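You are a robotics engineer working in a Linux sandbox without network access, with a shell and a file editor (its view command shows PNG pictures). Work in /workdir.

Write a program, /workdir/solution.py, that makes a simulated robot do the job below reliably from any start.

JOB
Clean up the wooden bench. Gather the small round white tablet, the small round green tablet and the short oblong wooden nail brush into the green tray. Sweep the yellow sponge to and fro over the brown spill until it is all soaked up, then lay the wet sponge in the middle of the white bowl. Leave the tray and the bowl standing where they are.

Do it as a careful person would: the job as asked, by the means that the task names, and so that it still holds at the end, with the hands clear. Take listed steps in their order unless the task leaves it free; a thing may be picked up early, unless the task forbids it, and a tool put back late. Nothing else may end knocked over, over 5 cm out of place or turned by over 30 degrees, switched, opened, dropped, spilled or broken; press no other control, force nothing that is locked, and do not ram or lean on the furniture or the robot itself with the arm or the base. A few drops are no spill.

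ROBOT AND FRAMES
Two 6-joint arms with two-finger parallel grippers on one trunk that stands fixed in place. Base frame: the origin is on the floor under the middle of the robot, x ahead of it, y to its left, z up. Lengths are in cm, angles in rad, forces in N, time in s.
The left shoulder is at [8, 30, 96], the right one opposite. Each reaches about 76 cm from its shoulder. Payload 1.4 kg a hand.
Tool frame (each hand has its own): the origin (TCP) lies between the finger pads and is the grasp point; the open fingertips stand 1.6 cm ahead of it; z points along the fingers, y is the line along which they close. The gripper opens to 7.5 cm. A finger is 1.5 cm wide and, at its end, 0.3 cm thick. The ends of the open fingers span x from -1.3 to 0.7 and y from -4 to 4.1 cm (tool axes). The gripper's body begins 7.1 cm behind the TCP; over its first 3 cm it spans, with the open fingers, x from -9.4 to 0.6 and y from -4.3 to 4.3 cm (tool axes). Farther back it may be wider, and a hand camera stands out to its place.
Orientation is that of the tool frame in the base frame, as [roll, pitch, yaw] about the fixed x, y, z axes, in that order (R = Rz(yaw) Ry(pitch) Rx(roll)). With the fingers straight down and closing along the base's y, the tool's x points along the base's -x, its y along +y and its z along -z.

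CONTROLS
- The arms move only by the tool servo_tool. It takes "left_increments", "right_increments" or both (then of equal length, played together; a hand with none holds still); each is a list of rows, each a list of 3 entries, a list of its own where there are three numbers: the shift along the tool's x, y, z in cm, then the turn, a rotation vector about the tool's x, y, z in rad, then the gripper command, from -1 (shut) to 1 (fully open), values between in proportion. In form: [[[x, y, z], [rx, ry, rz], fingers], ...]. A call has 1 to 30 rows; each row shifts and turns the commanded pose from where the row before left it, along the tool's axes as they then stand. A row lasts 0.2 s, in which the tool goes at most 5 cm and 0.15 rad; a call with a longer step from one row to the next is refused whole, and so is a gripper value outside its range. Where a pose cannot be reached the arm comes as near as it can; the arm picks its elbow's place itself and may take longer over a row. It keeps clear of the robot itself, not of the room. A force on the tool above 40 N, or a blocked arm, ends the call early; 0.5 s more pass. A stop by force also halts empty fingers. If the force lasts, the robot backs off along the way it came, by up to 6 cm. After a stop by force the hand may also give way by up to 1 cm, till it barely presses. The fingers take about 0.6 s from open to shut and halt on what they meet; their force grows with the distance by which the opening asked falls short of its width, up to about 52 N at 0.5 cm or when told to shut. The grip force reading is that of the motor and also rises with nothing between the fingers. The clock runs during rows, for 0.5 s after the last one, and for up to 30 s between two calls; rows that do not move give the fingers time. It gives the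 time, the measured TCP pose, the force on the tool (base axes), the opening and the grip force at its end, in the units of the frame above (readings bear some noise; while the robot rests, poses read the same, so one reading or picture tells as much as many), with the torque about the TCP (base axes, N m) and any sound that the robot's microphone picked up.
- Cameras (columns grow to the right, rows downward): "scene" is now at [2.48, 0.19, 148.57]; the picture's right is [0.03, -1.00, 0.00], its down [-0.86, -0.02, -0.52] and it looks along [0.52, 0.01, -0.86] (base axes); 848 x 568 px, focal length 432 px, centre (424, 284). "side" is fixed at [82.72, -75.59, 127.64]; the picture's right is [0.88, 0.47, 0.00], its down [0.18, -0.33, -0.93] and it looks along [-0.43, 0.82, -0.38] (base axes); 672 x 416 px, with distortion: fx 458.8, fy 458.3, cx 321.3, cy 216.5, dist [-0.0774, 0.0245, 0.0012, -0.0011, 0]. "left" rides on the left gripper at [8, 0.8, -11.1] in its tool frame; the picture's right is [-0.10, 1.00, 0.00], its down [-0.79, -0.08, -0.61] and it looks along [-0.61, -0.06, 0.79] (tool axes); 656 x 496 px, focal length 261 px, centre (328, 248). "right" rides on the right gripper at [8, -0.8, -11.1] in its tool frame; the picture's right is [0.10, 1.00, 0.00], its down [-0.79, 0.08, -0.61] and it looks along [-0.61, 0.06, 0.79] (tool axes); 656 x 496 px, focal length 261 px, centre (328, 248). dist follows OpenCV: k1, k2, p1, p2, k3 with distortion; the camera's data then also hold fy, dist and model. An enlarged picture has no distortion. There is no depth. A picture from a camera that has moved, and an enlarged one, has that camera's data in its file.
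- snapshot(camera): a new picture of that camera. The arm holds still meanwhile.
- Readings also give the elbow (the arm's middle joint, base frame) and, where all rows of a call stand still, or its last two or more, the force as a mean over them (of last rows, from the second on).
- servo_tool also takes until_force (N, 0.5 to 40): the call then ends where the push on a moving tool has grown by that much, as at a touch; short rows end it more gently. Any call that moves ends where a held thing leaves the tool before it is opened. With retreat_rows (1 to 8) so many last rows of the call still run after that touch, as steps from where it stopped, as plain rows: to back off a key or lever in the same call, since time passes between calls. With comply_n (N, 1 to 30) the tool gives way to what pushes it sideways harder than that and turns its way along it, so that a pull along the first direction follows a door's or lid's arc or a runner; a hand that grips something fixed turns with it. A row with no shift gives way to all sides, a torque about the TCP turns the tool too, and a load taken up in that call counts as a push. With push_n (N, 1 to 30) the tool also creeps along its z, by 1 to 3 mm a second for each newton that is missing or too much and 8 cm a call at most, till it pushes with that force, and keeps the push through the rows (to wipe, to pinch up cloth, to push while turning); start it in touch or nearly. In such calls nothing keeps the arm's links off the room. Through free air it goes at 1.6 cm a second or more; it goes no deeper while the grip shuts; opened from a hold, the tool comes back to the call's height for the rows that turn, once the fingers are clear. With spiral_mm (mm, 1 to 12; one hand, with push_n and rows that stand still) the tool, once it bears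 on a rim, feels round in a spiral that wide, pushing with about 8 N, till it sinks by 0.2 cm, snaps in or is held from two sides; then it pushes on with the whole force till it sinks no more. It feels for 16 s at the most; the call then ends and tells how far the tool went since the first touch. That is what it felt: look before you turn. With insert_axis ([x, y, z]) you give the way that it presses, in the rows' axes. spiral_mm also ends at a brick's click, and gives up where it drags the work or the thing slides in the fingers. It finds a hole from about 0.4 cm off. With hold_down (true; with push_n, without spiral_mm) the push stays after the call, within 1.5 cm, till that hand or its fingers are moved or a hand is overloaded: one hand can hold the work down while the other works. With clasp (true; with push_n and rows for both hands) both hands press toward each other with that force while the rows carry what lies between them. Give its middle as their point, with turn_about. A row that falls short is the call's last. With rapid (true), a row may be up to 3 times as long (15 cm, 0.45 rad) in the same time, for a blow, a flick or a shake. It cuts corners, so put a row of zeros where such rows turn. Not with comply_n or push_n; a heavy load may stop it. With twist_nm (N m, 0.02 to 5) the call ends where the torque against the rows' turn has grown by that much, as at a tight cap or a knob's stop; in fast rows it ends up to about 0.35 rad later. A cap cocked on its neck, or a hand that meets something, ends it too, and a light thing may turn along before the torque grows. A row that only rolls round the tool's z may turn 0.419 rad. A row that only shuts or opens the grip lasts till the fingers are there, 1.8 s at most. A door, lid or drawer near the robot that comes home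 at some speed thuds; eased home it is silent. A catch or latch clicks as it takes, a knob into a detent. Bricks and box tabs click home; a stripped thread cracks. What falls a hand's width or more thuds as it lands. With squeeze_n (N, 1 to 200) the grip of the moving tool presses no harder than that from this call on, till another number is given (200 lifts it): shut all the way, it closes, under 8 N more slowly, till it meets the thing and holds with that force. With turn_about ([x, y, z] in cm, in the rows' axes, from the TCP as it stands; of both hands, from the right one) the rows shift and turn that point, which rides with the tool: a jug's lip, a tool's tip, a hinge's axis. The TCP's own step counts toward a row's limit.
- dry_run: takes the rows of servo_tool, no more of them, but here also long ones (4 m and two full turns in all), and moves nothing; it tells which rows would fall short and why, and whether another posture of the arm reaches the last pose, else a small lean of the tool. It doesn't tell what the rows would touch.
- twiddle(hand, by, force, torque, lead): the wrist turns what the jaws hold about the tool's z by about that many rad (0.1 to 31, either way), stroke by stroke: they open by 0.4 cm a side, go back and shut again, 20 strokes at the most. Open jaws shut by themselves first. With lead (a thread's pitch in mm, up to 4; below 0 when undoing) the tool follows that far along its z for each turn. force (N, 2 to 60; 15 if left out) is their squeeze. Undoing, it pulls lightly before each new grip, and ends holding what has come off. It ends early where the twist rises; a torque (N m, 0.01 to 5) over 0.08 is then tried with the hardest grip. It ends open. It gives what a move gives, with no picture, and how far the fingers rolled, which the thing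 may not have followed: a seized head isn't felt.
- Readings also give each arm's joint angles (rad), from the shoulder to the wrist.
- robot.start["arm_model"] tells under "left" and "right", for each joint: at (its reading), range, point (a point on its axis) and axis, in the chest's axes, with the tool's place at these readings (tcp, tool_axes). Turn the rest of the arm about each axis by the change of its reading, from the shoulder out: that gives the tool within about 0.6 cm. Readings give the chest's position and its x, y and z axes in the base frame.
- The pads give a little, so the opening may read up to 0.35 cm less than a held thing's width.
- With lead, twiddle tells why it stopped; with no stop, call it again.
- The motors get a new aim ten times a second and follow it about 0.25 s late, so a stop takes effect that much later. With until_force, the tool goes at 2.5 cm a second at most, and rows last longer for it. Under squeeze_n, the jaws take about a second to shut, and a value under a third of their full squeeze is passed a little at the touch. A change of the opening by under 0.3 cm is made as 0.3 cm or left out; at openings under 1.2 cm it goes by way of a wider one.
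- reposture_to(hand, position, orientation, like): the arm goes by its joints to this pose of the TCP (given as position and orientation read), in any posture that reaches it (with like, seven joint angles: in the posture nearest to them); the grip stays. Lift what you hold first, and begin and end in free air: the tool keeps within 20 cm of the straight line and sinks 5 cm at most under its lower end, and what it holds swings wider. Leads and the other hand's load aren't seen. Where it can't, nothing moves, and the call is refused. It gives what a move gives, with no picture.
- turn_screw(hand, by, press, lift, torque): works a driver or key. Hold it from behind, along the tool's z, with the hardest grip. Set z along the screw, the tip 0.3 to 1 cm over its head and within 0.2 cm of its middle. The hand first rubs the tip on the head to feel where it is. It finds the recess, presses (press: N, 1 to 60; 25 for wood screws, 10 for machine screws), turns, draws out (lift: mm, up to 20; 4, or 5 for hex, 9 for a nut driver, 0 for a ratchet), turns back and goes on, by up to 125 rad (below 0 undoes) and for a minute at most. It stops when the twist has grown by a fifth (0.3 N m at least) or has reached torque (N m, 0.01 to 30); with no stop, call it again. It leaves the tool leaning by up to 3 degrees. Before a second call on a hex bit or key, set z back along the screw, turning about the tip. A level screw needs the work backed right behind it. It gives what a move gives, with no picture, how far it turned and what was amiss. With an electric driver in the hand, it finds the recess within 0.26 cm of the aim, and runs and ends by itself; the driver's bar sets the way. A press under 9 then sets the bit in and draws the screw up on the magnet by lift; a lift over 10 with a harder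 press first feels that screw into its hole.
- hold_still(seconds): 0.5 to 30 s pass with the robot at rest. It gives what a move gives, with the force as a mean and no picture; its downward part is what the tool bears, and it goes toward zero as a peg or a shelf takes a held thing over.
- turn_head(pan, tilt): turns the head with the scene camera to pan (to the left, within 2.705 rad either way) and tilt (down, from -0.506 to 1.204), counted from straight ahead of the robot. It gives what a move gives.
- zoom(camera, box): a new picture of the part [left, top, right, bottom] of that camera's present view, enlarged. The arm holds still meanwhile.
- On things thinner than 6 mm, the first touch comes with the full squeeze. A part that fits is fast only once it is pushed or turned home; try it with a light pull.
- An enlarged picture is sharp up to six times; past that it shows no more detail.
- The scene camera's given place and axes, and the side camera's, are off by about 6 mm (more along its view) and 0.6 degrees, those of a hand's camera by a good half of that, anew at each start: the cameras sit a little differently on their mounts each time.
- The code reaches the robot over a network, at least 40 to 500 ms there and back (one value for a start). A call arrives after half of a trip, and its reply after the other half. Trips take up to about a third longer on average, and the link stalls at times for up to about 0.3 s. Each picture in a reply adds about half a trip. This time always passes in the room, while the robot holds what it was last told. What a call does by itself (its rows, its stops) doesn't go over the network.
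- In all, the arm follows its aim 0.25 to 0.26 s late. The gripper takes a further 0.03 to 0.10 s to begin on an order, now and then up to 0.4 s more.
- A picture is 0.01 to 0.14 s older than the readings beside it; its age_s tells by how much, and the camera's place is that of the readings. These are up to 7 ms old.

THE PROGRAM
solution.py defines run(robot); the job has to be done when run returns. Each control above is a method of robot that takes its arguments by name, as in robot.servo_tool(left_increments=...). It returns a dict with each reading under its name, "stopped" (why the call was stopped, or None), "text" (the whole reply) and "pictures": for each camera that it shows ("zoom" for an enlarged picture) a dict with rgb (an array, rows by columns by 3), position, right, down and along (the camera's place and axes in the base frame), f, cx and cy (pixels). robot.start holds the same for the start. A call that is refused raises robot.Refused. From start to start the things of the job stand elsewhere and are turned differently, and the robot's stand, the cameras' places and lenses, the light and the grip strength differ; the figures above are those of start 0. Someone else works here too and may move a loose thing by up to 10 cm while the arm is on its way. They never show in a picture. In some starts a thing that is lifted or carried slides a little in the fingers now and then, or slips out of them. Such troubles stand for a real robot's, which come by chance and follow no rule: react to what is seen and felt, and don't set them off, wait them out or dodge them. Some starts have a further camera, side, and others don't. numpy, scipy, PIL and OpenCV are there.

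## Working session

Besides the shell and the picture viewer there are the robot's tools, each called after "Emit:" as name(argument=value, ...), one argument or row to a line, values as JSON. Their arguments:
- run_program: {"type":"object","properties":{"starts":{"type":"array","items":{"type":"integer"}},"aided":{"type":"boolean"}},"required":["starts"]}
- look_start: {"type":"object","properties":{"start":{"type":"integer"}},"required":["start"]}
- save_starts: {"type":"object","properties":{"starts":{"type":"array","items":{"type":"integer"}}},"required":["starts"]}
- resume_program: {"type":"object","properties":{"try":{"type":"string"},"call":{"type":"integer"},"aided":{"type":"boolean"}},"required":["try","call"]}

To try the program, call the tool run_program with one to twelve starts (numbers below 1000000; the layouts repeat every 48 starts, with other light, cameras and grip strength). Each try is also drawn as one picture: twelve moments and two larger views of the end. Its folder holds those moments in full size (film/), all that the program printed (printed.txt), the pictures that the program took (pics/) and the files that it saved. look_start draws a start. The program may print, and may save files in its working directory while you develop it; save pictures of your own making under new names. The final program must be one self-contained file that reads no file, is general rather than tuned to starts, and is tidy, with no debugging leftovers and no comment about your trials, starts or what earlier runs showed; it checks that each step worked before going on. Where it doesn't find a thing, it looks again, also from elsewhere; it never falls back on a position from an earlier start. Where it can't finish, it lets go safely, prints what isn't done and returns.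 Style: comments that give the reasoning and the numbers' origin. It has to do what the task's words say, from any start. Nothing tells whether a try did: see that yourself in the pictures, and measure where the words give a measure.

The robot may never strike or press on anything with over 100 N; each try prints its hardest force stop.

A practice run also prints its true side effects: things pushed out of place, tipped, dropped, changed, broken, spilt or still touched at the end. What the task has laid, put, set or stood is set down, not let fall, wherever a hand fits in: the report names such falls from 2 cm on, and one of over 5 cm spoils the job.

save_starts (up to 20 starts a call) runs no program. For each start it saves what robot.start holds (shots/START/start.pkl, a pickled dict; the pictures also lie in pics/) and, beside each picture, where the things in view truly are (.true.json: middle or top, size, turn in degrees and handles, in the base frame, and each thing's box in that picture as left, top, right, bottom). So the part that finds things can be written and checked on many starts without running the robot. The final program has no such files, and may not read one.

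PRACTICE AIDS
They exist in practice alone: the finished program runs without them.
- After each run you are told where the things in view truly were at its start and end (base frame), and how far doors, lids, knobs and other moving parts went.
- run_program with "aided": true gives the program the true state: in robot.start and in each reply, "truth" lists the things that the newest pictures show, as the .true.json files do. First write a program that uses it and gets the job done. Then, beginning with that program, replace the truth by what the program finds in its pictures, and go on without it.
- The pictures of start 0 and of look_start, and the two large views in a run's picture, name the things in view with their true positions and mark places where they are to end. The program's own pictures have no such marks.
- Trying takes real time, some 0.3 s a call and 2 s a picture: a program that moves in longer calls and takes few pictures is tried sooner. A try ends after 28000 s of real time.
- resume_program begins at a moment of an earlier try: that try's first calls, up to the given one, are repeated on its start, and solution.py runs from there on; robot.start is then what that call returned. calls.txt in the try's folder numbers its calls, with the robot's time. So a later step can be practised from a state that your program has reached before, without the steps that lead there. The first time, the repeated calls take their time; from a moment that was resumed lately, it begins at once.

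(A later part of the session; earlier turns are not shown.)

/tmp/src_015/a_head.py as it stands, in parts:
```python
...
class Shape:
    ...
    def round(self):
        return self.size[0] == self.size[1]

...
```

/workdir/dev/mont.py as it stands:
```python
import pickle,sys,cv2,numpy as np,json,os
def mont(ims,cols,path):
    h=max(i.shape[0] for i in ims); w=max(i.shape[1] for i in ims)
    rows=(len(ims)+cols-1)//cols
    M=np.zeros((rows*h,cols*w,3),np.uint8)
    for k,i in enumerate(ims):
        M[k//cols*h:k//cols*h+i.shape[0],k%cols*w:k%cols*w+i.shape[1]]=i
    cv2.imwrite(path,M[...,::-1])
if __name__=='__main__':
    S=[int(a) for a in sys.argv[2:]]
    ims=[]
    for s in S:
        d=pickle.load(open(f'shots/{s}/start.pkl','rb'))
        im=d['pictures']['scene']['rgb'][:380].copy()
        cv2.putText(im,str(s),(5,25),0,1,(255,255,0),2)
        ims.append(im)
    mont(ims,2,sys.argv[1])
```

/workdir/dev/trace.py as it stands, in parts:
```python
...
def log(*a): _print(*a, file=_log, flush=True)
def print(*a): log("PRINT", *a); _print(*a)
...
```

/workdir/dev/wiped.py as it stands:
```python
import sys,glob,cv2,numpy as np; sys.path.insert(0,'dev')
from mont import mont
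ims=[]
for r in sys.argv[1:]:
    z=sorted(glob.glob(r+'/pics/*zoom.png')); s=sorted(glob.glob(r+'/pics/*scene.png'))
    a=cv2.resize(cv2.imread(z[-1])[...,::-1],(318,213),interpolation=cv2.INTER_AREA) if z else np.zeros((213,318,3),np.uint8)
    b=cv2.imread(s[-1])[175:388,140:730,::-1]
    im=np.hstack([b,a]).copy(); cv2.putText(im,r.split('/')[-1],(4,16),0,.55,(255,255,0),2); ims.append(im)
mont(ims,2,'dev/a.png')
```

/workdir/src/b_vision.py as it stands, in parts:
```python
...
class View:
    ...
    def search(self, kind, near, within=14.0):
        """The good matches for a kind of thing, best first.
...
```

Emit:
run_program(
  starts=[144,146,147,149,151,153,155,157,159,161],
)

```text
start 144: the program ran to its end; ended at 273 s after 141 calls; force stops 0; side effects: none; picture: runs/019_start144/film.png
truly, at the start (base frame, cm): descaling tablet middle [43.9, -10.4, 86.6], turned 32.0 degrees; peg tray top [51.2, 34.5, 86.4], turned 74.0 degrees; toilet tablet middle [62.8, -2.6, 86.6], turned -179.0 degrees; nail brush middle [46.5, 15.6, 87.7], turned 4.0 degrees; cleaning sponge middle [57.0, -20.0, 87.7]; manicure bowl top [50.4, -34.7, 86.4], turned 91.0 degrees; manicure bowl middle [50.4, -34.7, 88.3], turned 91.0 degrees; peg tray middle [51.2, 34.5, 89.0], turned 74.0 degrees; right bench top drawer middle [58.8, -18.0, 73.6], slid to 0.0 (shut 0.0, open 34.3); right bench second drawer middle [58.7, -18.0, 59.3], slid to 0.0 (shut 0.0, open 34.3); bench cupboard right door middle [41.9, 27.1, 45.8], turned to 0.0 degrees (shut 0.0, open 100.0); wax spatula middle [75.0, 23.5, 86.1], turned -94.0 degrees
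truly, at the end (base frame, cm): descaling tablet middle [51.2, 28.7, 87.0], turned 72.0 degrees; peg tray top [51.7, 34.6, 86.4], turned 73.0 degrees; toilet tablet middle [54.3, 40.1, 87.0], turned -148.0 degrees; nail brush middle [51.3, 35.0, 88.1], turned -3.0 degrees; cleaning sponge middle [50.4, -34.9, 88.7]; manicure bowl top [50.4, -34.7, 86.4], turned 91.0 degrees; manicure bowl middle [50.4, -34.7, 88.3], turned 91.0 degrees; peg tray middle [51.7, 34.6, 89.0], turned 73.0 degrees
truly, parts that move: right bench top drawer slides from 0 (shut) to 343 (open) mm: 0 at the start, 0 to 0 on the way, 0 at the end; right bench second drawer slides from 0 (shut) to 343 (open) mm: 0 at the start, 0 to 0 on the way, 0 at the end; bench cupboard right door turns from 0 (shut) to 100 (open) degrees: 0 at the start, 0 to 0 on the way, 0 at the end; wax warmer dial turns from 0 (shut) to 180 (open) degrees: 0 at the start, 0 to 0 on the way, 0 at the end; brush washer button button slides from 0 (shut) to 3 (open) mm: -0 at the start, -0 to -0 on the way, -0 at the end; hair dryer slide switch slides from 0 (shut) to 24 (open) mm: 0 at the start, 0 to 0 on the way, 0 at the end
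Starting over, as the left arm stopped short (stopped in row 5 (left hand): the held thing left the tool; the commanded pose is now the measured one).

start 146: the program ran to its end; ended at 214 s after 132 calls; force stops 0; side effects: none; picture: runs/019_start146/film.png
truly, at the start (base frame, cm): descaling tablet middle [41.2, -7.8, 86.6], turned 69.0 degrees; peg tray top [52.7, 32.8, 86.4], turned 99.0 degrees; toilet tablet middle [60.1, -4.6, 86.6], turned -101.0 degrees; nail brush middle [51.6, -1.1, 87.7], turned 113.0 degrees; cleaning sponge middle [57.0, -25.0, 87.7]; manicure bowl top [54.7, -39.4, 86.4], turned 160.0 degrees; manicure bowl middle [54.7, -39.4, 88.3], turned 160.0 degrees; peg tray middle [52.7, 32.8, 89.0], turned 99.0 degrees; right bench top drawer middle [58.8, -23.0, 73.6], slid to 0.0 (shut 0.0, open 34.3); right bench second drawer middle [58.7, -23.0, 59.3], slid to 0.0 (shut 0.0, open 34.3); curd soap bar middle [79.5, -37.0, 87.3], turned -86.0 degrees; face cloth middle [78.3, -14.2, 86.3], its own corners [[67.6, -4.5, 86.5], [68.4, -24.2, 86.3], [88.3, -23.5, 86.3], [87.5, -3.8, 86.4]], 100% lying open; bench cupboard right door middle [41.9, 22.1, 45.8], turned to 0.0 degrees (shut 0.0, open 100.0)
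truly, at the end (base frame, cm): descaling tablet middle [53.3, 26.0, 87.0], turned 112.0 degrees; peg tray top [52.9, 32.8, 86.4], turned 99.0 degrees; toilet tablet middle [52.3, 38.0, 87.0], turned -56.0 degrees; nail brush middle [53.6, 32.0, 88.1], turned -177.0 degrees; cleaning sponge middle [54.7, -39.6, 88.8]; manicure bowl top [54.7, -39.4, 86.4], turned 160.0 degrees; peg tray middle [52.9, 32.8, 89.0], turned 99.0 degrees; manicure bowl middle [54.7, -39.4, 88.3], turned 160.0 degrees
truly, parts that move: right bench top drawer slides from 0 (shut) to 343 (open) mm: 0 at the start, 0 to 0 on the way, 0 at the end; right bench second drawer slides from 0 (shut) to 343 (open) mm: 0 at the start, 0 to 0 on the way, 0 at the end; bench cupboard right door turns from 0 (shut) to 100 (open) degrees: 0 at the start, 0 to 0 on the way, 0 at the end; wax warmer dial turns from 0 (shut) to 180 (open) degrees: 0 at the start, 0 to 0 on the way, 0 at the end; hair dryer slide switch slides from 0 (shut) to 24 (open) mm: 0 at the start, 0 to 0 on the way, 0 at the end

start 147: the program ran to its end; ended at 229 s after 125 calls; force stops 0; side effects: none; picture: runs/019_start147/film.png
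truly, at the start (base frame, cm): descaling tablet middle [42.2, -2.8, 86.6], turned 3.0 degrees; peg tray top [45.3, 34.5, 86.4], turned 166.0 degrees; toilet tablet middle [46.0, 16.6, 86.6], turned -137.0 degrees; nail brush middle [55.1, 8.9, 87.7], turned -143.0 degrees; cleaning sponge middle [52.0, -20.0, 87.7]; manicure bowl top [47.4, -35.5, 86.4], turned 108.0 degrees; peg tray middle [45.3, 34.5, 89.0], turned 166.0 degrees; manicure bowl middle [47.4, -35.5, 88.3], turned 108.0 degrees; wax spatula middle [70.0, 23.5, 86.1], turned -94.0 degrees; rinsing beaker middle [71.0, 38.0, 91.0], turned -90.0 degrees; blush brush middle [73.9, 15.6, 87.4], turned -85.0 degrees; wax pot middle [79.2, 34.4, 89.8], turned -110.0 degrees; measuring jug middle [69.6, 52.3, 92.0], turned -80.0 degrees; right bench top drawer middle [53.8, -18.0, 73.6], slid to 0.0 (shut 0.0, open 34.3); powder brush middle [74.0, 7.4, 87.4], turned -85.0 degrees; battery middle [75.0, 56.9, 88.5], turned -90.0 degrees
truly, at the end (base frame, cm): descaling tablet middle [38.9, 35.7, 87.0], turned 50.0 degrees; peg tray top [45.3, 34.5, 86.4], turned 166.0 degrees; toilet tablet middle [50.5, 32.6, 87.0], turned -42.0 degrees; nail brush middle [44.8, 32.8, 88.1], turned 74.0 degrees; cleaning sponge middle [47.3, -35.8, 88.8]; manicure bowl top [47.4, -35.5, 86.4], turned 108.0 degrees; peg tray middle [45.3, 34.5, 89.0], turned 166.0 degrees; manicure bowl middle [47.4, -35.5, 88.3], turned 108.0 degrees
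truly, parts that move: right bench top drawer slides from 0 (shut) to 343 (open) mm: 0 at the start, 0 to 0 on the way, 0 at the end; right bench second drawer slides from 0 (shut) to 343 (open) mm: 0 at the start, 0 to 0 on the way, 0 at the end; bench cupboard right door turns from 0 (shut) to 100 (open) degrees: 0 at the start, 0 to 0 on the way, 0 at the end; brush washer button button slides from 0 (shut) to 3 (open) mm: -0 at the start, -0 to -0 on the way, -0 at the end

start 149: the program ran to its end; ended at 215 s after 123 calls; force stops 0; side effects: none; picture: runs/019_start149/film.png
truly, at the start (base frame, cm): descaling tablet middle [43.8, -11.8, 86.6], turned -27.0 degrees; peg tray top [50.9, 28.7, 86.4], turned -128.0 degrees; toilet tablet middle [61.9, 2.4, 86.6], turned -134.0 degrees; nail brush middle [48.6, 4.1, 87.7], turned -8.0 degrees; cleaning sponge middle [57.0, -20.0, 87.7]; manicure bowl top [61.6, -35.4, 86.4], turned 91.0 degrees; peg tray middle [50.9, 28.7, 89.0], turned -128.0 degrees; manicure bowl middle [61.6, -35.4, 88.3], turned 91.0 degrees; wax spatula middle [75.0, 23.5, 86.1], turned -94.0 degrees; right bench top drawer middle [58.8, -18.0, 73.6], slid to 0.0 (shut 0.0, open 34.3); rinsing beaker middle [76.0, 38.0, 91.0], turned -90.0 degrees; blush brush middle [78.9, 15.6, 87.4], turned -85.0 degrees; measuring jug middle [74.6, 52.3, 92.0], turned -80.0 degrees; wax pot middle [84.2, 34.4, 89.8], turned -110.0 degrees; powder brush middle [79.0, 7.4, 87.4], turned -85.0 degrees; right bench second drawer middle [58.7, -18.0, 59.3], slid to 0.0 (shut 0.0, open 34.3)
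truly, at the end (base frame, cm): descaling tablet middle [54.2, 32.2, 87.0], turned 23.0 degrees; peg tray top [50.9, 28.7, 86.4], turned -128.0 degrees; toilet tablet middle [46.6, 23.1, 87.0], turned -121.0 degrees; nail brush middle [49.3, 28.8, 88.1], turned -42.0 degrees; cleaning sponge middle [61.8, -35.3, 88.8]; manicure bowl top [61.6, -35.4, 86.4], turned 91.0 degrees; peg tray middle [50.9, 28.7, 89.0], turned -128.0 degrees
truly, parts that move: right bench top drawer slides from 0 (shut) to 343 (open) mm: 0 at the start, 0 to 0 on the way, 0 at the end; right bench second drawer slides from 0 (shut) to 343 (open) mm: 0 at the start, 0 to 0 on the way, 0 at the end; wax warmer dial turns from 0 (shut) to 180 (open) degrees: 0 at the start, 0 to 0 on the way, 0 at the end; bench cupboard right door turns from 0 (shut) to 100 (open) degrees: 0 at the start, 0 to 0 on the way, 0 at the end; brush washer button button slides from 0 (shut) to 3 (open) mm: -0 at the start, -0 to -0 on the way, -0 at the end; hair dryer slide switch slides from 0 (shut) to 24 (open) mm: 0 at the start, 0 to 0 on the way, 0 at the end

start 151: the program ran to its end; ended at 203 s after 128 calls; force stops 0; side effects: none; picture: runs/019_start151/film.png
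truly, at the start (base frame, cm): descaling tablet middle [37.1, -3.1, 86.6], turned -143.0 degrees; peg tray top [45.8, 39.5, 86.4], turned 126.0 degrees; toilet tablet middle [38.1, 7.1, 86.6], turned -172.0 degrees; nail brush middle [52.4, 0.1, 87.7], turned -9.0 degrees; cleaning sponge middle [52.0, -20.0, 87.7]; manicure bowl top [50.2, -35.5, 86.4], turned -90.0 degrees; manicure bowl middle [50.2, -35.5, 88.3], turned -90.0 degrees; peg tray middle [45.8, 39.5, 89.0], turned 126.0 degrees; right bench top drawer middle [53.8, -18.0, 73.6], slid to 0.0 (shut 0.0, open 34.3); right bench second drawer middle [53.7, -18.0, 59.3], slid to 0.0 (shut 0.0, open 34.3); wax spatula middle [70.0, 23.5, 86.1], turned -94.0 degrees; bench cupboard right door middle [36.9, 27.1, 45.8], turned to 0.0 degrees (shut 0.0, open 100.0); rinsing beaker middle [71.0, 38.0, 91.0], turned -90.0 degrees; blush brush middle [73.9, 15.6, 87.4], turned -85.0 degrees; curd soap bar middle [74.5, -32.0, 87.3], turned -86.0 degrees
truly, at the end (base frame, cm): descaling tablet middle [42.7, 45.8, 87.0], turned -85.0 degrees; peg tray top [45.6, 40.1, 86.4], turned 126.0 degrees; toilet tablet middle [50.0, 35.8, 87.0], turned -109.0 degrees; nail brush middle [47.3, 41.2, 88.1], turned 34.0 degrees; cleaning sponge middle [50.2, -35.4, 88.7]; manicure bowl top [50.2, -35.5, 86.4], turned -90.0 degrees; peg tray middle [45.6, 40.1, 89.0], turned 126.0 degrees; manicure bowl middle [50.2, -35.5, 88.3], turned -90.0 degrees
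truly, parts that move: right bench top drawer slides from 0 (shut) to 343 (open) mm: 0 at the start, 0 to 0 on the way, 0 at the end; right bench second drawer slides from 0 (shut) to 343 (open) mm: 0 at the start, 0 to 0 on the way, 0 at the end; bench cupboard right door turns from 0 (shut) to 100 (open) degrees: 0 at the start, 0 to 0 on the way, 0 at the end

start 153: the program ran to its end; ended at 222 s after 123 calls; force stops 0; side effects: none; picture: runs/019_start153/film.png
truly, at the start (base frame, cm): descaling tablet middle [43.7, -6.3, 86.6], turned -30.0 degrees; peg tray top [54.7, 26.6, 86.4], turned 86.0 degrees; toilet tablet middle [65.1, 5.5, 86.6], turned 121.0 degrees; nail brush middle [49.2, 4.8, 87.7], turned -30.0 degrees; cleaning sponge middle [57.0, -20.0, 87.7]; manicure bowl top [45.6, -35.6, 86.4], turned -105.0 degrees; manicure bowl middle [45.6, -35.6, 88.3], turned -105.0 degrees; peg tray middle [54.7, 26.6, 89.0], turned 86.0 degrees; right bench top drawer middle [58.8, -18.0, 73.6], slid to 0.0 (shut 0.0, open 34.3); right bench second drawer middle [58.7, -18.0, 59.3], slid to 0.0 (shut 0.0, open 34.3); bench cupboard right door middle [41.9, 27.1, 45.8], turned to 0.0 degrees (shut 0.0, open 100.0); wax spatula middle [75.0, 23.5, 86.1], turned -94.0 degrees
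truly, at the end (base frame, cm): descaling tablet middle [54.9, 31.3, 87.0], turned 16.0 degrees; peg tray top [54.9, 26.5, 86.4], turned 86.0 degrees; toilet tablet middle [54.9, 19.6, 87.0], turned 125.0 degrees; nail brush middle [54.8, 24.4, 88.1], turned -4.0 degrees; cleaning sponge middle [45.6, -35.4, 88.7]; manicure bowl top [45.6, -35.6, 86.4], turned -105.0 degrees; manicure bowl middle [45.6, -35.6, 88.3], turned -105.0 degrees
truly, parts that move: right bench top drawer slides from 0 (shut) to 343 (open) mm: 0 at the start, 0 to 0 on the way, 0 at the end; right bench second drawer slides from 0 (shut) to 343 (open) mm: 0 at the start, 0 to 0 on the way, 0 at the end; bench cupboard right door turns from 0 (shut) to 100 (open) degrees: 0 at the start, 0 to 0 on the way, 0 at the end; wax warmer dial turns from 0 (shut) to 180 (open) degrees: 0 at the start, 0 to 0 on the way, 0 at the end; brush washer button button slides from 0 (shut) to 3 (open) mm: -0 at the start, -0 to -0 on the way, -0 at the end

start 155: the program ran to its end; ended at 201 s after 119 calls; force stops 0; side effects: none; picture: runs/019_start155/film.png
truly, at the start (base frame, cm): descaling tablet middle [43.7, -4.4, 86.6], turned -99.0 degrees; peg tray top [53.6, 28.6, 86.4], turned -93.0 degrees; toilet tablet middle [60.9, 0.4, 86.6], turned 72.0 degrees; nail brush middle [45.0, 8.2, 87.7], turned 82.0 degrees; cleaning sponge middle [57.0, -20.0, 87.7]; manicure bowl middle [53.6, -33.2, 88.3], turned 96.0 degrees; peg tray middle [53.6, 28.6, 89.0], turned -93.0 degrees; right bench top drawer middle [58.8, -18.0, 73.6], slid to 0.0 (shut 0.0, open 34.3); right bench second drawer middle [58.7, -18.0, 59.3], slid to 0.0 (shut 0.0, open 34.3); curd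 soap bar middle [79.5, -32.0, 87.3], turned -86.0 degrees; face cloth middle [78.3, -9.2, 86.3], its own corners [[67.6, 0.5, 86.5], [68.4, -19.2, 86.3], [88.3, -18.5, 86.3], [87.5, 1.2, 86.4]], 100% lying open; bench cupboard right door middle [41.9, 27.1, 45.8], turned to 0.0 degrees (shut 0.0, open 100.0); wax spatula middle [75.0, 23.5, 86.1], turned -94.0 degrees
truly, at the end (base frame, cm): descaling tablet middle [53.1, 34.8, 87.0], turned -59.0 degrees; peg tray top [53.7, 28.6, 86.4], turned -93.0 degrees; toilet tablet middle [52.8, 22.1, 87.0], turned 95.0 degrees; nail brush middle [50.0, 29.3, 88.1], turned -168.0 degrees; cleaning sponge middle [53.5, -33.5, 88.8]; manicure bowl top [53.6, -33.2, 86.4], turned 96.0 degrees; manicure bowl middle [53.6, -33.2, 88.3], turned 96.0 degrees; peg tray middle [53.7, 28.6, 89.0], turned -93.0 degrees
truly, parts that move: right bench top drawer slides from 0 (shut) to 343 (open) mm: 0 at the start, 0 to 0 on the way, 0 at the end; right bench second drawer slides from 0 (shut) to 343 (open) mm: 0 at the start, 0 to 0 on the way, 0 at the end; bench cupboard right door turns from 0 (shut) to 100 (open) degrees: 0 at the start, 0 to 0 on the way, 0 at the end; wax warmer dial turns from 0 (shut) to 180 (open) degrees: 0 at the start, 0 to 0 on the way, 0 at the end; hair dryer slide switch slides from 0 (shut) to 24 (open) mm: 0 at the start, 0 to 0 on the way, 0 at the end

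start 157: the program ran to its end; ended at 232 s after 143 calls; force stops 0; side effects: none; picture: runs/019_start157/film.png
truly, at the start (base frame, cm): descaling tablet middle [49.9, -3.5, 86.6], turned -6.0 degrees; peg tray top [52.7, 25.6, 86.4], turned -91.0 degrees; toilet tablet middle [67.9, 12.0, 86.6], turned 156.0 degrees; nail brush middle [46.7, 3.2, 87.7], turned 14.0 degrees; cleaning sponge middle [57.0, -25.0, 87.7]; manicure bowl top [61.4, -38.3, 86.4], turned 94.0 degrees; peg tray middle [52.7, 25.6, 89.0], turned -91.0 degrees; manicure bowl middle [61.4, -38.3, 88.3], turned 94.0 degrees; right bench top drawer middle [58.8, -23.0, 73.6], slid to 0.0 (shut 0.0, open 34.3); right bench second drawer middle [58.7, -23.0, 59.3], slid to 0.0 (shut 0.0, open 34.3); curd soap bar middle [79.5, -37.0, 87.3], turned -86.0 degrees; face cloth middle [78.3, -14.2, 86.3], its own corners [[67.6, -4.5, 86.5], [68.4, -24.2, 86.3], [88.3, -23.5, 86.3], [87.5, -3.8, 86.4]], 100% lying open; bench cupboard right door middle [41.9, 22.1, 45.8], turned to 0.0 degrees (shut 0.0, open 100.0)
truly, at the end (base frame, cm): descaling tablet middle [52.1, 31.1, 87.0], turned 9.0 degrees; peg tray top [52.8, 25.6, 86.4], turned -91.0 degrees; toilet tablet middle [52.2, 19.0, 87.0], turned 161.0 degrees; nail brush middle [52.4, 25.6, 88.1], turned -2.0 degrees; cleaning sponge middle [61.6, -38.8, 89.0]; manicure bowl top [61.4, -38.3, 86.4], turned 94.0 degrees; peg tray middle [52.8, 25.6, 89.0], turned -91.0 degrees
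truly, parts that move: right bench top drawer slides from 0 (shut) to 343 (open) mm: 0 at the start, 0 to 0 on the way, 0 at the end; right bench second drawer slides from 0 (shut) to 343 (open) mm: 0 at the start, 0 to 0 on the way, 0 at the end; bench cupboard right door turns from 0 (shut) to 100 (open) degrees: 0 at the start, 0 to 0 on the way, 0 at the end; brush washer button button slides from 0 (shut) to 3 (open) mm: -0 at the start, -0 to -0 on the way, -0 at the end; wax warmer dial turns from 0 (shut) to 180 (open) degrees: 0 at the start, 0 to 0 on the way, 0 at the end; hair dryer slide switch slides from 0 (shut) to 24 (open) mm: 0 at the start, 0 to 0 on the way, 0 at the end
Starting over, as the nail brush is not where it was.

start 159: the program ran to its end; ended at 250 s after 151 calls; force stops 0; side effects: none; picture: runs/019_start159/film.png
truly, at the start (base frame, cm): descaling tablet middle [46.9, 12.1, 86.6], turned -14.0 degrees; peg tray top [50.2, 38.6, 86.4], turned -79.0 degrees; toilet tablet middle [63.5, -5.4, 86.6], turned 119.0 degrees; nail brush middle [43.9, 4.1, 87.7], turned 136.0 degrees; cleaning sponge middle [57.0, -20.0, 87.7]; manicure bowl top [55.2, -35.7, 86.4], turned -117.0 degrees; manicure bowl middle [55.2, -35.7, 88.3], turned -117.0 degrees; peg tray middle [50.2, 38.6, 89.0], turned -79.0 degrees; right bench top drawer middle [58.8, -18.0, 73.6], slid to 0.0 (shut 0.0, open 34.3); right bench second drawer middle [58.7, -18.0, 59.3], slid to 0.0 (shut 0.0, open 34.3); curd soap bar middle [79.5, -32.0, 87.3], turned -86.0 degrees; face cloth middle [78.3, -9.2, 86.3], its own corners [[67.6, 0.5, 86.5], [68.4, -19.2, 86.3], [88.3, -18.5, 86.3], [87.5, 1.2, 86.4]], 100% lying open;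 bench cupboard right door middle [41.9, 27.1, 45.8], turned to 0.0 degrees (shut 0.0, open 100.0); wax spatula middle [75.0, 23.5, 86.1], turned -94.0 degrees
truly, at the end (base frame, cm): descaling tablet middle [51.6, 34.4, 87.0], turned 10.0 degrees; peg tray top [50.1, 38.9, 86.4], turned -79.0 degrees; toilet tablet middle [49.0, 46.6, 87.0], turned -170.0 degrees; nail brush middle [50.4, 42.2, 88.1], turned -163.0 degrees; cleaning sponge middle [55.3, -35.7, 88.7]; manicure bowl top [55.2, -35.7, 86.4], turned -117.0 degrees; peg tray middle [50.1, 38.9, 89.0], turned -79.0 degrees; manicure bowl middle [55.2, -35.7, 88.3], turned -117.0 degrees
truly, parts that move: right bench top drawer slides from 0 (shut) to 343 (open) mm: 0 at the start, 0 to 0 on the way, 0 at the end; right bench second drawer slides from 0 (shut) to 343 (open) mm: 0 at the start, 0 to 0 on the way, 0 at the end; bench cupboard right door turns from 0 (shut) to 100 (open) degrees: 0 at the start, 0 to 0 on the way, 0 at the end; battery tester switch turns from -7 (shut) to 7 (open) degrees: -7 at the start, -7 to -7 on the way, -7 at the end
Starting over, as the nail brush is not where it was.

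start 161: the program ran to its end; ended at 254 s after 124 calls; force stops 0; side effects: none; picture: runs/019_start161/film.png
truly, at the start (base frame, cm): descaling tablet middle [45.0, 5.4, 86.6], turned -33.0 degrees; peg tray top [50.4, 33.6, 86.4], turned -77.0 degrees; toilet tablet middle [66.1, 5.8, 86.6], turned 165.0 degrees; nail brush middle [47.8, 12.7, 87.7], turned 8.0 degrees; cleaning sponge middle [57.0, -20.0, 87.7]; manicure bowl middle [53.5, -35.7, 88.3], turned 126.0 degrees; peg tray middle [50.4, 33.6, 89.0], turned -77.0 degrees; right bench top drawer middle [58.8, -18.0, 73.6], slid to 0.0 (shut 0.0, open 34.3); right bench second drawer middle [58.7, -18.0, 59.3], slid to 0.0 (shut 0.0, open 34.3); curd soap bar middle [79.5, -32.0, 87.3], turned -86.0 degrees; face cloth middle [78.3, -9.2, 86.3], its own corners [[67.6, 0.5, 86.5], [68.4, -19.2, 86.3], [88.3, -18.5, 86.3], [87.5, 1.2, 86.4]], 100% lying open; bench cupboard right door middle [41.9, 27.1, 45.8], turned to 0.0 degrees (shut 0.0, open 100.0); wax spatula middle [75.0, 23.5, 86.1], turned -94.0 degrees
truly, at the end (base frame, cm): descaling tablet middle [49.7, 39.8, 87.0], turned 14.0 degrees; peg tray top [50.7, 33.9, 86.4], turned -76.0 degrees; toilet tablet middle [52.1, 28.1, 87.0], turned 171.0 degrees; nail brush middle [50.7, 34.1, 88.1], turned 1.0 degrees; cleaning sponge middle [53.6, -35.7, 88.8]; peg tray middle [50.7, 33.9, 89.0], turned -76.0 degrees; manicure bowl middle [53.5, -35.7, 88.3], turned 126.0 degrees
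truly, parts that move: right bench top drawer slides from 0 (shut) to 343 (open) mm: 0 at the start, 0 to 0 on the way, 0 at the end; right bench second drawer slides from 0 (shut) to 343 (open) mm: 0 at the start, 0 to 0 on the way, 0 at the end; bench cupboard right door turns from 0 (shut) to 100 (open) degrees: 0 at the start, 0 to 0 on the way, 0 at the end; brush washer button button slides from 0 (shut) to 3 (open) mm: -0 at the start, -0 to -0 on the way, -0 at the end; wax warmer dial turns from 0 (shut) to 180 (open) degrees: 0 at the start, 0 to 0 on the way, 0 at the end; hair dryer slide switch slides from 0 (shut) to 24 (open) mm: 0 at the start, 0 to 0 on the way, 0 at the end
```

```bash
cd /workdir && python dev/wiped.py runs/019_start* ; grep -n -A8 "^survey" runs/018_start113/log.txt | cut -c1-120 | grep -v "spill\|bowl\|spong" | head -70; grep -n "^gather\|^roll\|^carry\|^set_down\|PRINT" runs/018_start113/log.txt | cut -c1-160
```

```text
6:survey -> None 
7-   tray[51.76 34.46 86.  ] yaw 104 m 0.88
9-   white[46.52  5.59 86.  ] yaw 1 m 0.90
10-   green[68.33  5.99 86.  ] yaw -0 m 0.90
11-   nail [49.05 12.65 86.  ] yaw 8 m 0.72
14-pick left nail [49.05 12.65 86.  ] yaw 8 m 0.72 plan[49.05 12.65 87.9 ] [8.29 5.   0.  ] cost 0.05
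--
40:survey -> None 
41-   tray[51.77 34.46 86.  ] yaw 104 m 0.88
43-   white[46.53  5.59 86.  ] yaw 1 m 0.90
44-   green[68.34  5.99 86.  ] yaw 0 m 0.90
45-   nail [44.56 60.31 86.  ] yaw 69 m 0.68 BRISTLES [ 0.93 -0.36 -0.  ]
48-=========== JOB
49:survey -> None 
50-   tray[51.77 34.46 86.  ] yaw 104 m 0.88
52-   white[46.53  5.59 86.  ] yaw 1 m 0.90
53-   green[68.34  5.99 86.  ] yaw 0 m 0.90
54-   nail [44.51 60.28 86.  ] yaw 68 m 0.69 BRISTLES [ 0.93 -0.38 -0.  ]
57-    set_grip 5.40 -> None at [18.06 52.08 96.88] lag [ 0.06  0.08 -0.12] ang [60. -1. -0.] w 5.57 t 48
--
81:survey -> None 
82-   tray[51.66 34.73 86.  ] yaw 103 m 0.89
84-   white[50.87 41.43 86.4 ] yaw -0 m 0.92
85-   green[68.34  5.99 86.  ] yaw 0 m 0.90
86-   nail [44.57 60.3  86.  ] yaw 69 m 0.67 BRISTLES [ 0.93 -0.36 -0.  ]
89-    set_grip 5.40 -> None at [18.   52.06 96.85] lag [-0.    0.06 -0.15] ang [60. -1.  0.] w 4.33 t 89
--
112:survey -> None 
113-   tray[51.88 34.71 86.  ] yaw 104 m 0.88
115-   white[51.06 41.4  86.4 ] yaw 0 m 0.92
116-   green[53.68 29.38 86.4 ] yaw 0 m 0.90
117-   nail [44.55 60.29 86.  ] yaw 69 m 0.67 BRISTLES [ 0.93 -0.36 -0.  ]
120-    set_grip 6.00 -> None at [18.03 52.15 97.03] lag [0.03 0.15 0.03] ang [60.  0.  0.] w 4.33 t 129
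--
140:survey -> None 
141-   tray[51.88 34.71 86.  ] yaw 104 m 0.88
143-   white[51.06 41.4  86.4 ] yaw 0 m 0.92
144-   green[53.69 29.38 86.4 ] yaw 0 m 0.90
145-   nail [46.47 11.97 86.  ] yaw 123 m 0.74
148-    set_grip 6.00 -> None at [18.01 51.8  96.68] lag [ 0.01 -0.2  -0.32] ang [60. -1.  0.] w 5.57 t 172
--
169:survey -> None 
170-   tray[51.86 34.7  86.  ] yaw 104 m 0.88
172-   white[51.06 41.4  86.4 ] yaw 0 m 0.92
173-   green[53.64 29.41 86.4 ] yaw 0 m 0.84
174-   nail [58.18 31.56 86.4 ] yaw -3 m 0.90
177-leftovers -> array(7099, 3) 
--
203:survey -> None 
204-   tray[51.87 34.7  86.  ] yaw 104 m 0.88
206-   white[51.06 41.4  86.4 ] yaw 0 m 0.92
207-   green[53.64 29.41 86.4 ] yaw 0 m 0.84
208-   nail [58.19 31.56 86.4 ] yaw -3 m 0.90
211-leftovers -> [] 
1:PRINT turns 1 into tray 0
27:roll nail [47.8  12.64 86.51] yaw 7 m 0.69 BRISTLES [-0.12  0.99  0.  ]
28:carry plan[46.  58.  88.4] [ 61.22   1.62 -69.97] cost 23.96
32:set_down [45.13 57.99 88.4 ] axes[ 61.   2. -70.]
```

View /workdir/dev/a.png

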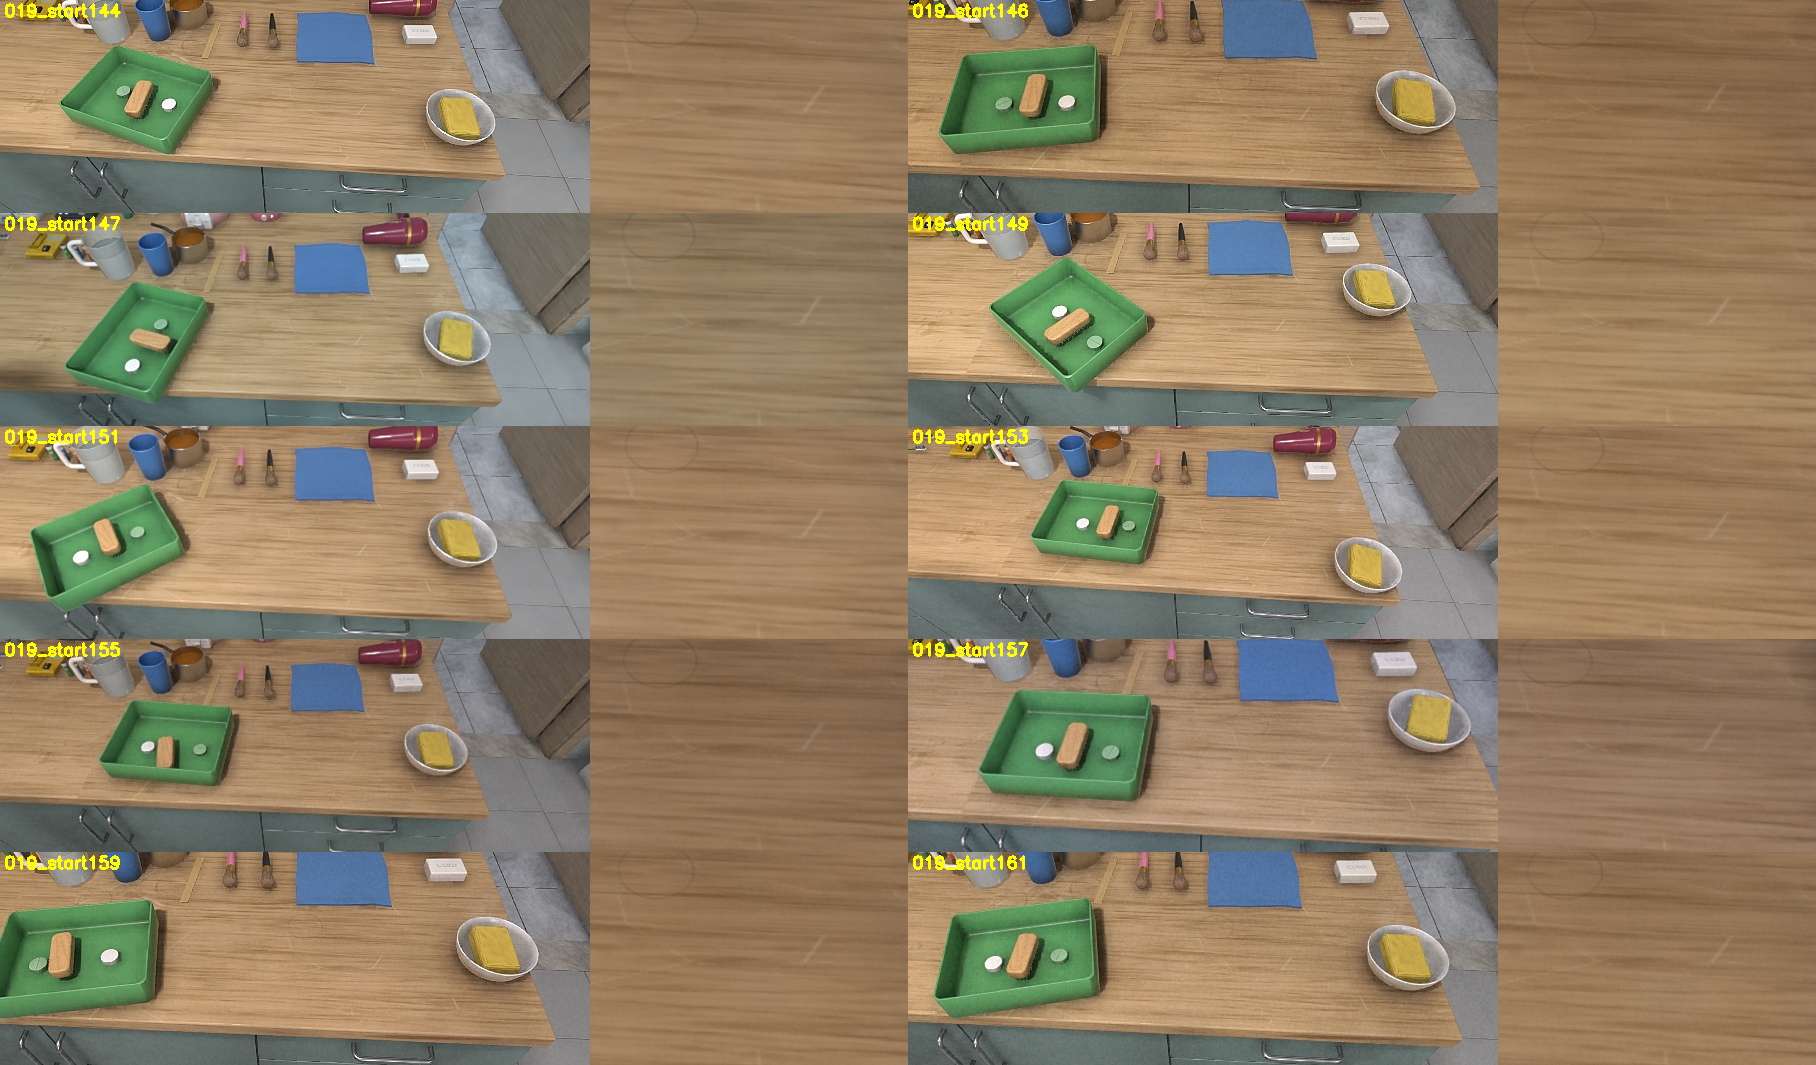

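```bash
cd /workdir && sed -n 118,160p runs/018_start113/log.txt | cut -c1-170; echo ------; grep -n -B12 -A22 "PRINT" runs/019_start144/log.txt | cut -c1-170
```

```text
   spong[ 58.77 -20.53  86.  ] yaw 12 m 0.87
   spill (1649, array([ 50.8, -14.2,  86. ]), array([59. , -4.2, 86. ]))
    set_grip 6.00 -> None at [18.03 52.15 97.03] lag [0.03 0.15 0.03] ang [60.  0.  0.] w 4.33 t 129
    rise 95.02 -> None at [18.03 52.15 97.03] lag [0.03 0.15 0.03] ang [60.  0.  0.] w 4.33 t 129
    travel [44.55 60.29 95.  ] axes[69. 12.  0.] 95.00 -> None at [44.64 60.19 95.47] lag [ 0.09 -0.1   0.47] ang [69. 15. -2.] w 6.03 t 134
  find nail brush hand -> nail [43.46 59.37 85.96] yaw 66 m 0.51 BRISTLES [ 0.91 -0.41 -0.  ]
  find sponge hand -> None
    settle [43.46 59.37 91.56] axes[66. 12.  0.] -> None at [43.44 59.46 91.72] lag [-0.1   0.04 -0.25] ang [66. 12.  0.] w 6.03 t 137
    settle [43.46 59.37 87.86] axes[66. 12.  0.] -> None at [43.5  59.4  87.48] lag [-0.01  0.05 -0.38] ang [66. 12.  0.] w 6.03 t 139
    touch_down 86.76 axes[66. 12.  0.] -> True at [43.38 59.3  86.93] lag [-0.13 -0.05  0.12] ang [66. 12.  0.] w 6.03 t 141
    settle [43.46 59.37 88.23] axes[66. 12.  0.] -> None at [43.44 59.41 88.13] lag [-0.09  0.01 -0.1 ] ang [66. 12.  0.] w 6.03 t 142
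    set_grip 0 -> None at [43.53 59.37 88.18] lag [ 0.   -0.03 -0.05] ang [66. 12. -0.] w 3.39 t 146
    rise 99.12 -> None at [43.52 59.4  99.56] lag [-0.    0.   -0.93] ang [66. 18. -3.] w 3.37 t 149
    rise 98.32 -> None at [43.52 59.4  99.56] lag [-0.    0.   -0.93] ang [66. 18. -3.] w 3.37 t 149
    travel [46.   12.   99.62] axes[-66.   5.  71.] 98.12 -> None at [ 46.14  11.73 101.53] lag [ 0.14 -0.27 -0.64] ang [-66.   4.  70.] w 3.37 t 154
    settle [ 45.24  11.35 101.53] axes[-66.   5.  71.] -> None at [ 45.4   11.24 101.12] lag [ 0.23 -0.24 -0.41] ang [-66.   5.  70.] w 3.37 t 155
    settle [45.24 11.35 90.6 ] axes[-66.   5.  71.] -> None at [45.29 11.21 90.77] lag [ 0.17 -0.26  0.17] ang [-66.   5.  70.] w 3.37 t 157
    touch_down 89.10 axes[-66.   5.  71.] -> True at [45.37 11.31 88.88] lag [ 0.25 -0.17  0.31] ang [-66.   5.  71.] w 3.37 t 161
    set_grip 5.60 -> None at [45.48 11.46 89.75] lag [ 0.36 -0.01  1.18] ang [-65.   6.  72.] w 5.54 t 162
    rise 95.00 -> None at [39.84  9.32 94.98] lag [-0.05 -0.   -0.82] ang [-66.   4.  70.] w 5.57 t 166
    rise 99.03 -> None at [39.9   9.34 98.93] lag [ 0.01  0.02 -0.92] ang [-66.   4.  70.] w 5.57 t 167
    travel [18. 52. 97.] axes[60. -0.  0.] 95.00 -> None at [18.01 51.8  96.68] lag [ 0.01 -0.2  -0.32] ang [60. -1.  0.] w 5.57 t 172
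survey -> None 
   tray[51.88 34.71 86.  ] yaw 104 m 0.88
   bowl[ 55.24 -36.51  86.  ] yaw 1 m 0.65
   white[51.06 41.4  86.4 ] yaw 0 m 0.92
   green[53.69 29.38 86.4 ] yaw 0 m 0.90
   nail [46.47 11.97 86.  ] yaw 123 m 0.74
   spong[ 58.76 -20.53  86.  ] yaw 12 m 0.87
   spill (1649, array([ 50.8, -14.2,  86. ]), array([59. , -4.2, 86. ]))
    set_grip 6.00 -> None at [18.01 51.8  96.68] lag [ 0.01 -0.2  -0.32] ang [60. -1.  0.] w 5.57 t 172
    rise 95.02 -> None at [18.01 51.8  96.68] lag [ 0.01 -0.2  -0.32] ang [60. -1.  0.] w 5.57 t 172
    travel [46.47 11.97 95.  ] axes[-57.  -0.   0.] 95.00 -> None at [46.35 11.81 95.39] lag [-0.12 -0.16  0.38] ang [-56.   5.   2.] w 5.96 t 179
  find nail brush hand -> nail [48.42  8.94 86.32] yaw 120 m 0.76
  find sponge hand -> None
    settle [48.42  8.94 91.92] axes[-60.  -0.   0.] -> None at [48.48  8.92 92.05] lag [0.05 0.01 0.13] ang [-60.   6.   3.] w 5.96 t 182
  find nail brush hand -> nail [51.47  5.64 86.31] yaw 120 m 0.76
    settle [51.47  5.64 91.91] axes[-60.  -0.   0.] -> None at [51.55  5.63 92.11] lag [0.02 0.1  0.19] ang [-61.  14.   8.] w 5.96 t 185
    settle [51.47  5.64 88.21] axes[-60.  -0.   0.] -> None at [51.54  5.57 88.18] lag [ 0.09 -0.07  0.67] ang [-61.  11.   6.] w 5.96 t 187
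    set_grip 0 -> None at [51.5   5.56 88.11] lag [ 0.04 -0.07 -0.1 ] ang [-61.  10.   6.] w 3.61 t 191
    rise 96.43 -> None at [51.37  5.77 96.5 ] lag [-0.08  0.13 -0.73] ang [-62.  17.  10.] w 3.61 t 193
    rise 96.15 -> None at [51.37  5.77 96.5 ] lag [-0.08  0.13 -0.73] ang [-62.  17.  10.] w 3.61 t 193
    travel [55.38 30.28 96.93] axes[-0. 10.  6.] 95.43 -> None at [55.13 30.23 96.45] lag [-0.25 -0.05 -0.49] ang [-0. 17.  5.] w 3.61 t 196
------
87-pick left nail [47.53 15.64 86.  ] yaw 2 m 0.76 plan[47.53 15.64 87.9 ] [2.14 5.   0.  ] cost 0.04
88-    set_grip 6.00 -> None at [18.2  52.15 96.84] lag [ 0.2   0.15 -0.16] ang [60.  0. -0.] w 4.26 t 113
89-    rise 95.01 -> None at [18.2  52.15 96.84] lag [ 0.2   0.15 -0.16] ang [60.  0. -0.] w 4.26 t 113
90-    travel [47.53 15.64 95.  ] axes[2. 5. 0.] 95.00 -> None at [47.78 15.69 95.14] lag [0.25 0.06 0.14] ang [ 2.  6. -1.] w 5.98 t 120
91-  find nail brush hand -> nail [46.76 15.38 86.  ] yaw 7 m 0.82
92-  find sponge hand -> spong[ 58.65 -19.01  85.77] yaw 12 m 0.89
93-    settle [46.76 15.38 91.6 ] axes[7. 5. 0.] -> None at [46.7  15.34 91.58] lag [-0.07 -0.   -0.26] ang [ 7.  5. -0.] w 5.98 t 127
94-  find nail brush hand -> nail [46.68 15.43 86.08] yaw 7 m 0.75
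95-    settle [46.68 15.43 91.68] axes[7. 5. 0.] -> None at [46.65 15.41 91.36] lag [-0.07 -0.02 -0.32] ang [7. 4. 0.] w 5.98 t 129
96-    settle [46.68 15.43 87.98] axes[7. 5. 0.] -> None at [46.79 15.41 88.02] lag [ 0.08 -0.03  0.04] ang [7. 5. 0.] w 5.98 t 131
97-    set_grip 0 -> None at [46.76 15.43 87.9 ] lag [ 0.05 -0.01 -0.08] ang [7. 5. 0.] w 3.55 t 135
98-carry plan[51.1  35.12 88.33] [0.   5.   0.02] cost 0.09
99:PRINT Starting over, as the left arm stopped short (stopped in row 5 (left hand): the held thing left the tool; the commanded pose is now the measured one).
100-let_go
101-    set_grip 7.50 -> None at [46.74 15.55 96.44] lag [ 0.03  0.01 -0.01] ang [ 7.  6. -1.] w 7.49 t 140
102-    rise 95.00 -> None at [46.74 15.55 96.44] lag [ 0.03  0.01 -0.01] ang [ 7.  6. -1.] w 7.49 t 140
103-    rise 95.00 -> None at [ 17.92 -51.84  97.06] lag [-0.08  0.16  0.06] ang [-60.   0.  -0.] w 7.49 t 140
104-    rise 95.05 -> None at [46.74 15.55 96.44] lag [ 0.03  0.01 -0.01] ang [ 7.  6. -1.] w 7.49 t 140
105-    travel [18. 52. 97.] axes[60. -0.  0.] 95.00 -> None at [18.05 51.81 96.99] lag [ 0.05 -0.19 -0.01] ang [60. -0.  0.] w 7.49 t 144
106-survey -> None 
107-   tray[53.13 34.81 86.  ] yaw 72 m 0.81
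108-   bowl[ 50.59 -34.07  86.  ] yaw -0 m 0.71
109-   white[52.63 28.95 86.4 ] yaw 0 m 0.93
110-   green[55.98 40.52 86.4 ] yaw 1 m 0.90
111-   nail [47.76 15.37 86.  ] yaw 154 m 0.77
112-   spong[ 57.38 -19.65  86.  ] yaw 11 m 0.87
113-   spill (1550, array([ 49.8, -13.6,  86. ]), array([57.8, -3.8, 86. ]))
114-gather nail brush []
115-pick left nail [47.76 15.37 86.  ] yaw 154 m 0.77 plan[47.76 15.37 87.9 ] [334.2   2.5   0. ] cost 0.01
116-    set_grip 6.00 -> None at [17.93 51.91 96.96] lag [-0.07 -0.09 -0.04] ang [60. -0.  0.] w 7.49 t 145
117-    rise 95.02 -> None at [17.93 51.91 96.96] lag [-0.07 -0.09 -0.04] ang [60. -0.  0.] w 7.49 t 145
118-    travel [47.76 15.37 95.  ] axes[-26.   3.   0.] 95.00 -> None at [47.89 15.62 95.24] lag [0.13 0.26 0.24] ang [-26.   7.   0.] w 6.02 t 153
119-  find nail brush hand -> nail [46.96 15.1  85.92] yaw 158 m 0.80
120-  find sponge hand -> spong[ 57.48 -21.61  84.95] yaw 104 m 0.87
121-    settle [46.96 15.1  91.52] axes[-22.   2.  -0.] -> None at [46.89 15.15 91.17] lag [0.04 0.14 0.17] ang [-22.   3.  -0.] w 6.02 t 156
```

```bash
cd /workdir && cat > dev/steps.py <<'EOF'
import re, glob, numpy as np
num=r"\[\s*([-\d.]+)\s+([-\d.]+)\s+([-\d.]+)\s*\]"
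rows=[]
for f in sorted(glob.glob("runs/*/log.txt")):
    cur=None
    for l in open(f):
        if l.startswith("pick "):
            m=re.search(num,l); kind=l.split()[2][:5]
            cur=dict(f=f,kind=kind,head=np.array(m.groups(),float),seen=[],end=None,br="BRISTLES" in l); rows.append(cur)
        elif cur and l.startswith("  find") and "hand" in l and l.split()[1][:4]==cur['kind'][:4] and cur['end'] is None:
            m=re.search(num,l)
            cur['seen'].append(np.array(m.groups(),float) if m else None)
        elif cur and cur['end'] is None and (l.startswith("PRINT") or "set_grip 0 " in l):
            cur['end']=l.strip()[:70] if l.startswith("PRINT") else "ok"
d0=[];d1=[];d2=[]
for r in rows:
    s=r['seen']
    if not s or s[0] is None: print(r['f'],r['kind'],'none',r['end']); continue
    a=np.linalg.norm((s[0]-r['head'])[:2]); d0.append(a)
    st=[np.linalg.norm((y-x)[:2]) if y is not None else np.nan for x,y in zip(s,s[1:])]
    if st: d1.append(st[0])
    d2+=st[1:]
    if a>3.2 or any(not x<1.0 for x in st): print(r['f'],r['kind'],r['br'],round(a,1),np.round(st,1),r['end'])
for d in (d0,d1,d2): print(len(d),np.nanpercentile(d,[50,90,95,99]).round(2))
EOF
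python dev/steps.py
```

```text
runs/007_start13/log.txt green none PRINT Starting over, as the green tablet is not where it was.
runs/007_start13/log.txt green none PRINT Starting over, as the green tablet is not where it was.
runs/007_start13/log.txt green none PRINT Starting over, as the green tablet is not where it was.
runs/007_start13/log.txt green none PRINT Starting over, as the green tablet is not where it was.
runs/007_start13/log.txt green none PRINT Starting over, as the green tablet is not where it was.
runs/007_start13/log.txt green none PRINT Starting over, as the green tablet is not where it was.
runs/007_start13/log.txt spong False 2.5 [3.7] ok
runs/007_start2/log.txt green False 2.2 [6.4] PRINT Starting over, as the green tablet is not where it was.
runs/007_start2/log.txt green False 2.2 [nan] PRINT Starting over, as the green tablet is not where it was.
runs/007_start2/log.txt green False 2.2 [6.] PRINT Starting over, as the green tablet is not where it was.
runs/007_start2/log.txt green False 2.2 [nan] PRINT Starting over, as the green tablet is not where it was.
runs/007_start2/log.txt green False 2.1 [6.3] PRINT Starting over, as the green tablet is not where it was.
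runs/007_start2/log.txt spong False 3.8 [0.5] ok
runs/007_start2/log.txt spong False 3.7 [0.3] ok
runs/007_start2/log.txt spong False 4.0 [0.5] ok
runs/007_start2/log.txt spong False 3.6 [nan] PRINT Starting over, as the sponge is not where it was.
runs/007_start2/log.txt spong False 3.9 [0.5] ok
runs/007_start9/log.txt spong False 2.9 [1.] ok
runs/010_start57/log.txt spong False 3.0 [1.5] ok
runs/012_start66/log.txt nail False 8.8 [] PRINT Starting over, as the nail brush is not where it was.
runs/013_start0/log.txt nail False 0.5 [7.5] PRINT trouble the nail brush is not where it was
runs/014_start111/log.txt nail False 0.8 [nan] PRINT trouble the nail brush is not where it was
runs/014_start111/log.txt nail False 0.8 [nan] PRINT trouble the nail brush is not where it was
runs/014_start111/log.txt nail False 0.7 [nan] PRINT trouble the nail brush is not where it was
runs/014_start98/log.txt nail False 6.7 [] PRINT trouble the nail brush is not where it was
runs/015_start101/log.txt nail False 3.4 [0.2] ok
runs/015_start111/log.txt nail False 0.5 [6.6] PRINT trouble the nail brush is not where it was
runs/016_start102/log.txt nail True 0.8 [4.9] PRINT trouble the nail brush is not where it was
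runs/016_start108/log.txt nail True 1.1 [nan] PRINT trouble the nail brush is not where it was
runs/016_start108/log.txt nail True 1.1 [nan] PRINT trouble the nail brush is not where it was
runs/016_start108/log.txt nail True 1.1 [nan] PRINT trouble the nail brush is not where it was
runs/016_start108/log.txt nail True 1.1 [nan] PRINT trouble the nail brush is not where it was
runs/016_start108/log.txt nail True 1.1 [nan] PRINT trouble the nail brush is not where it was
runs/016_start108/log.txt nail True 0.3 [nan] PRINT trouble the nail brush is not where it was
runs/018_start115/log.txt nail none PRINT trouble the nail brush is not where it was
runs/019_start157/log.txt nail False 1.9 [7.2] PRINT Starting over, as the nail brush is not where it was.
runs/019_start159/log.txt nail False 0.5 [8.7] PRINT Starting over, as the nail brush is not where it was.
310 [1.04 2.41 2.62 3.87]
291 [0.2  0.54 0.77 6.73]
106 [0.16 0.33 0.39 0.73]
```

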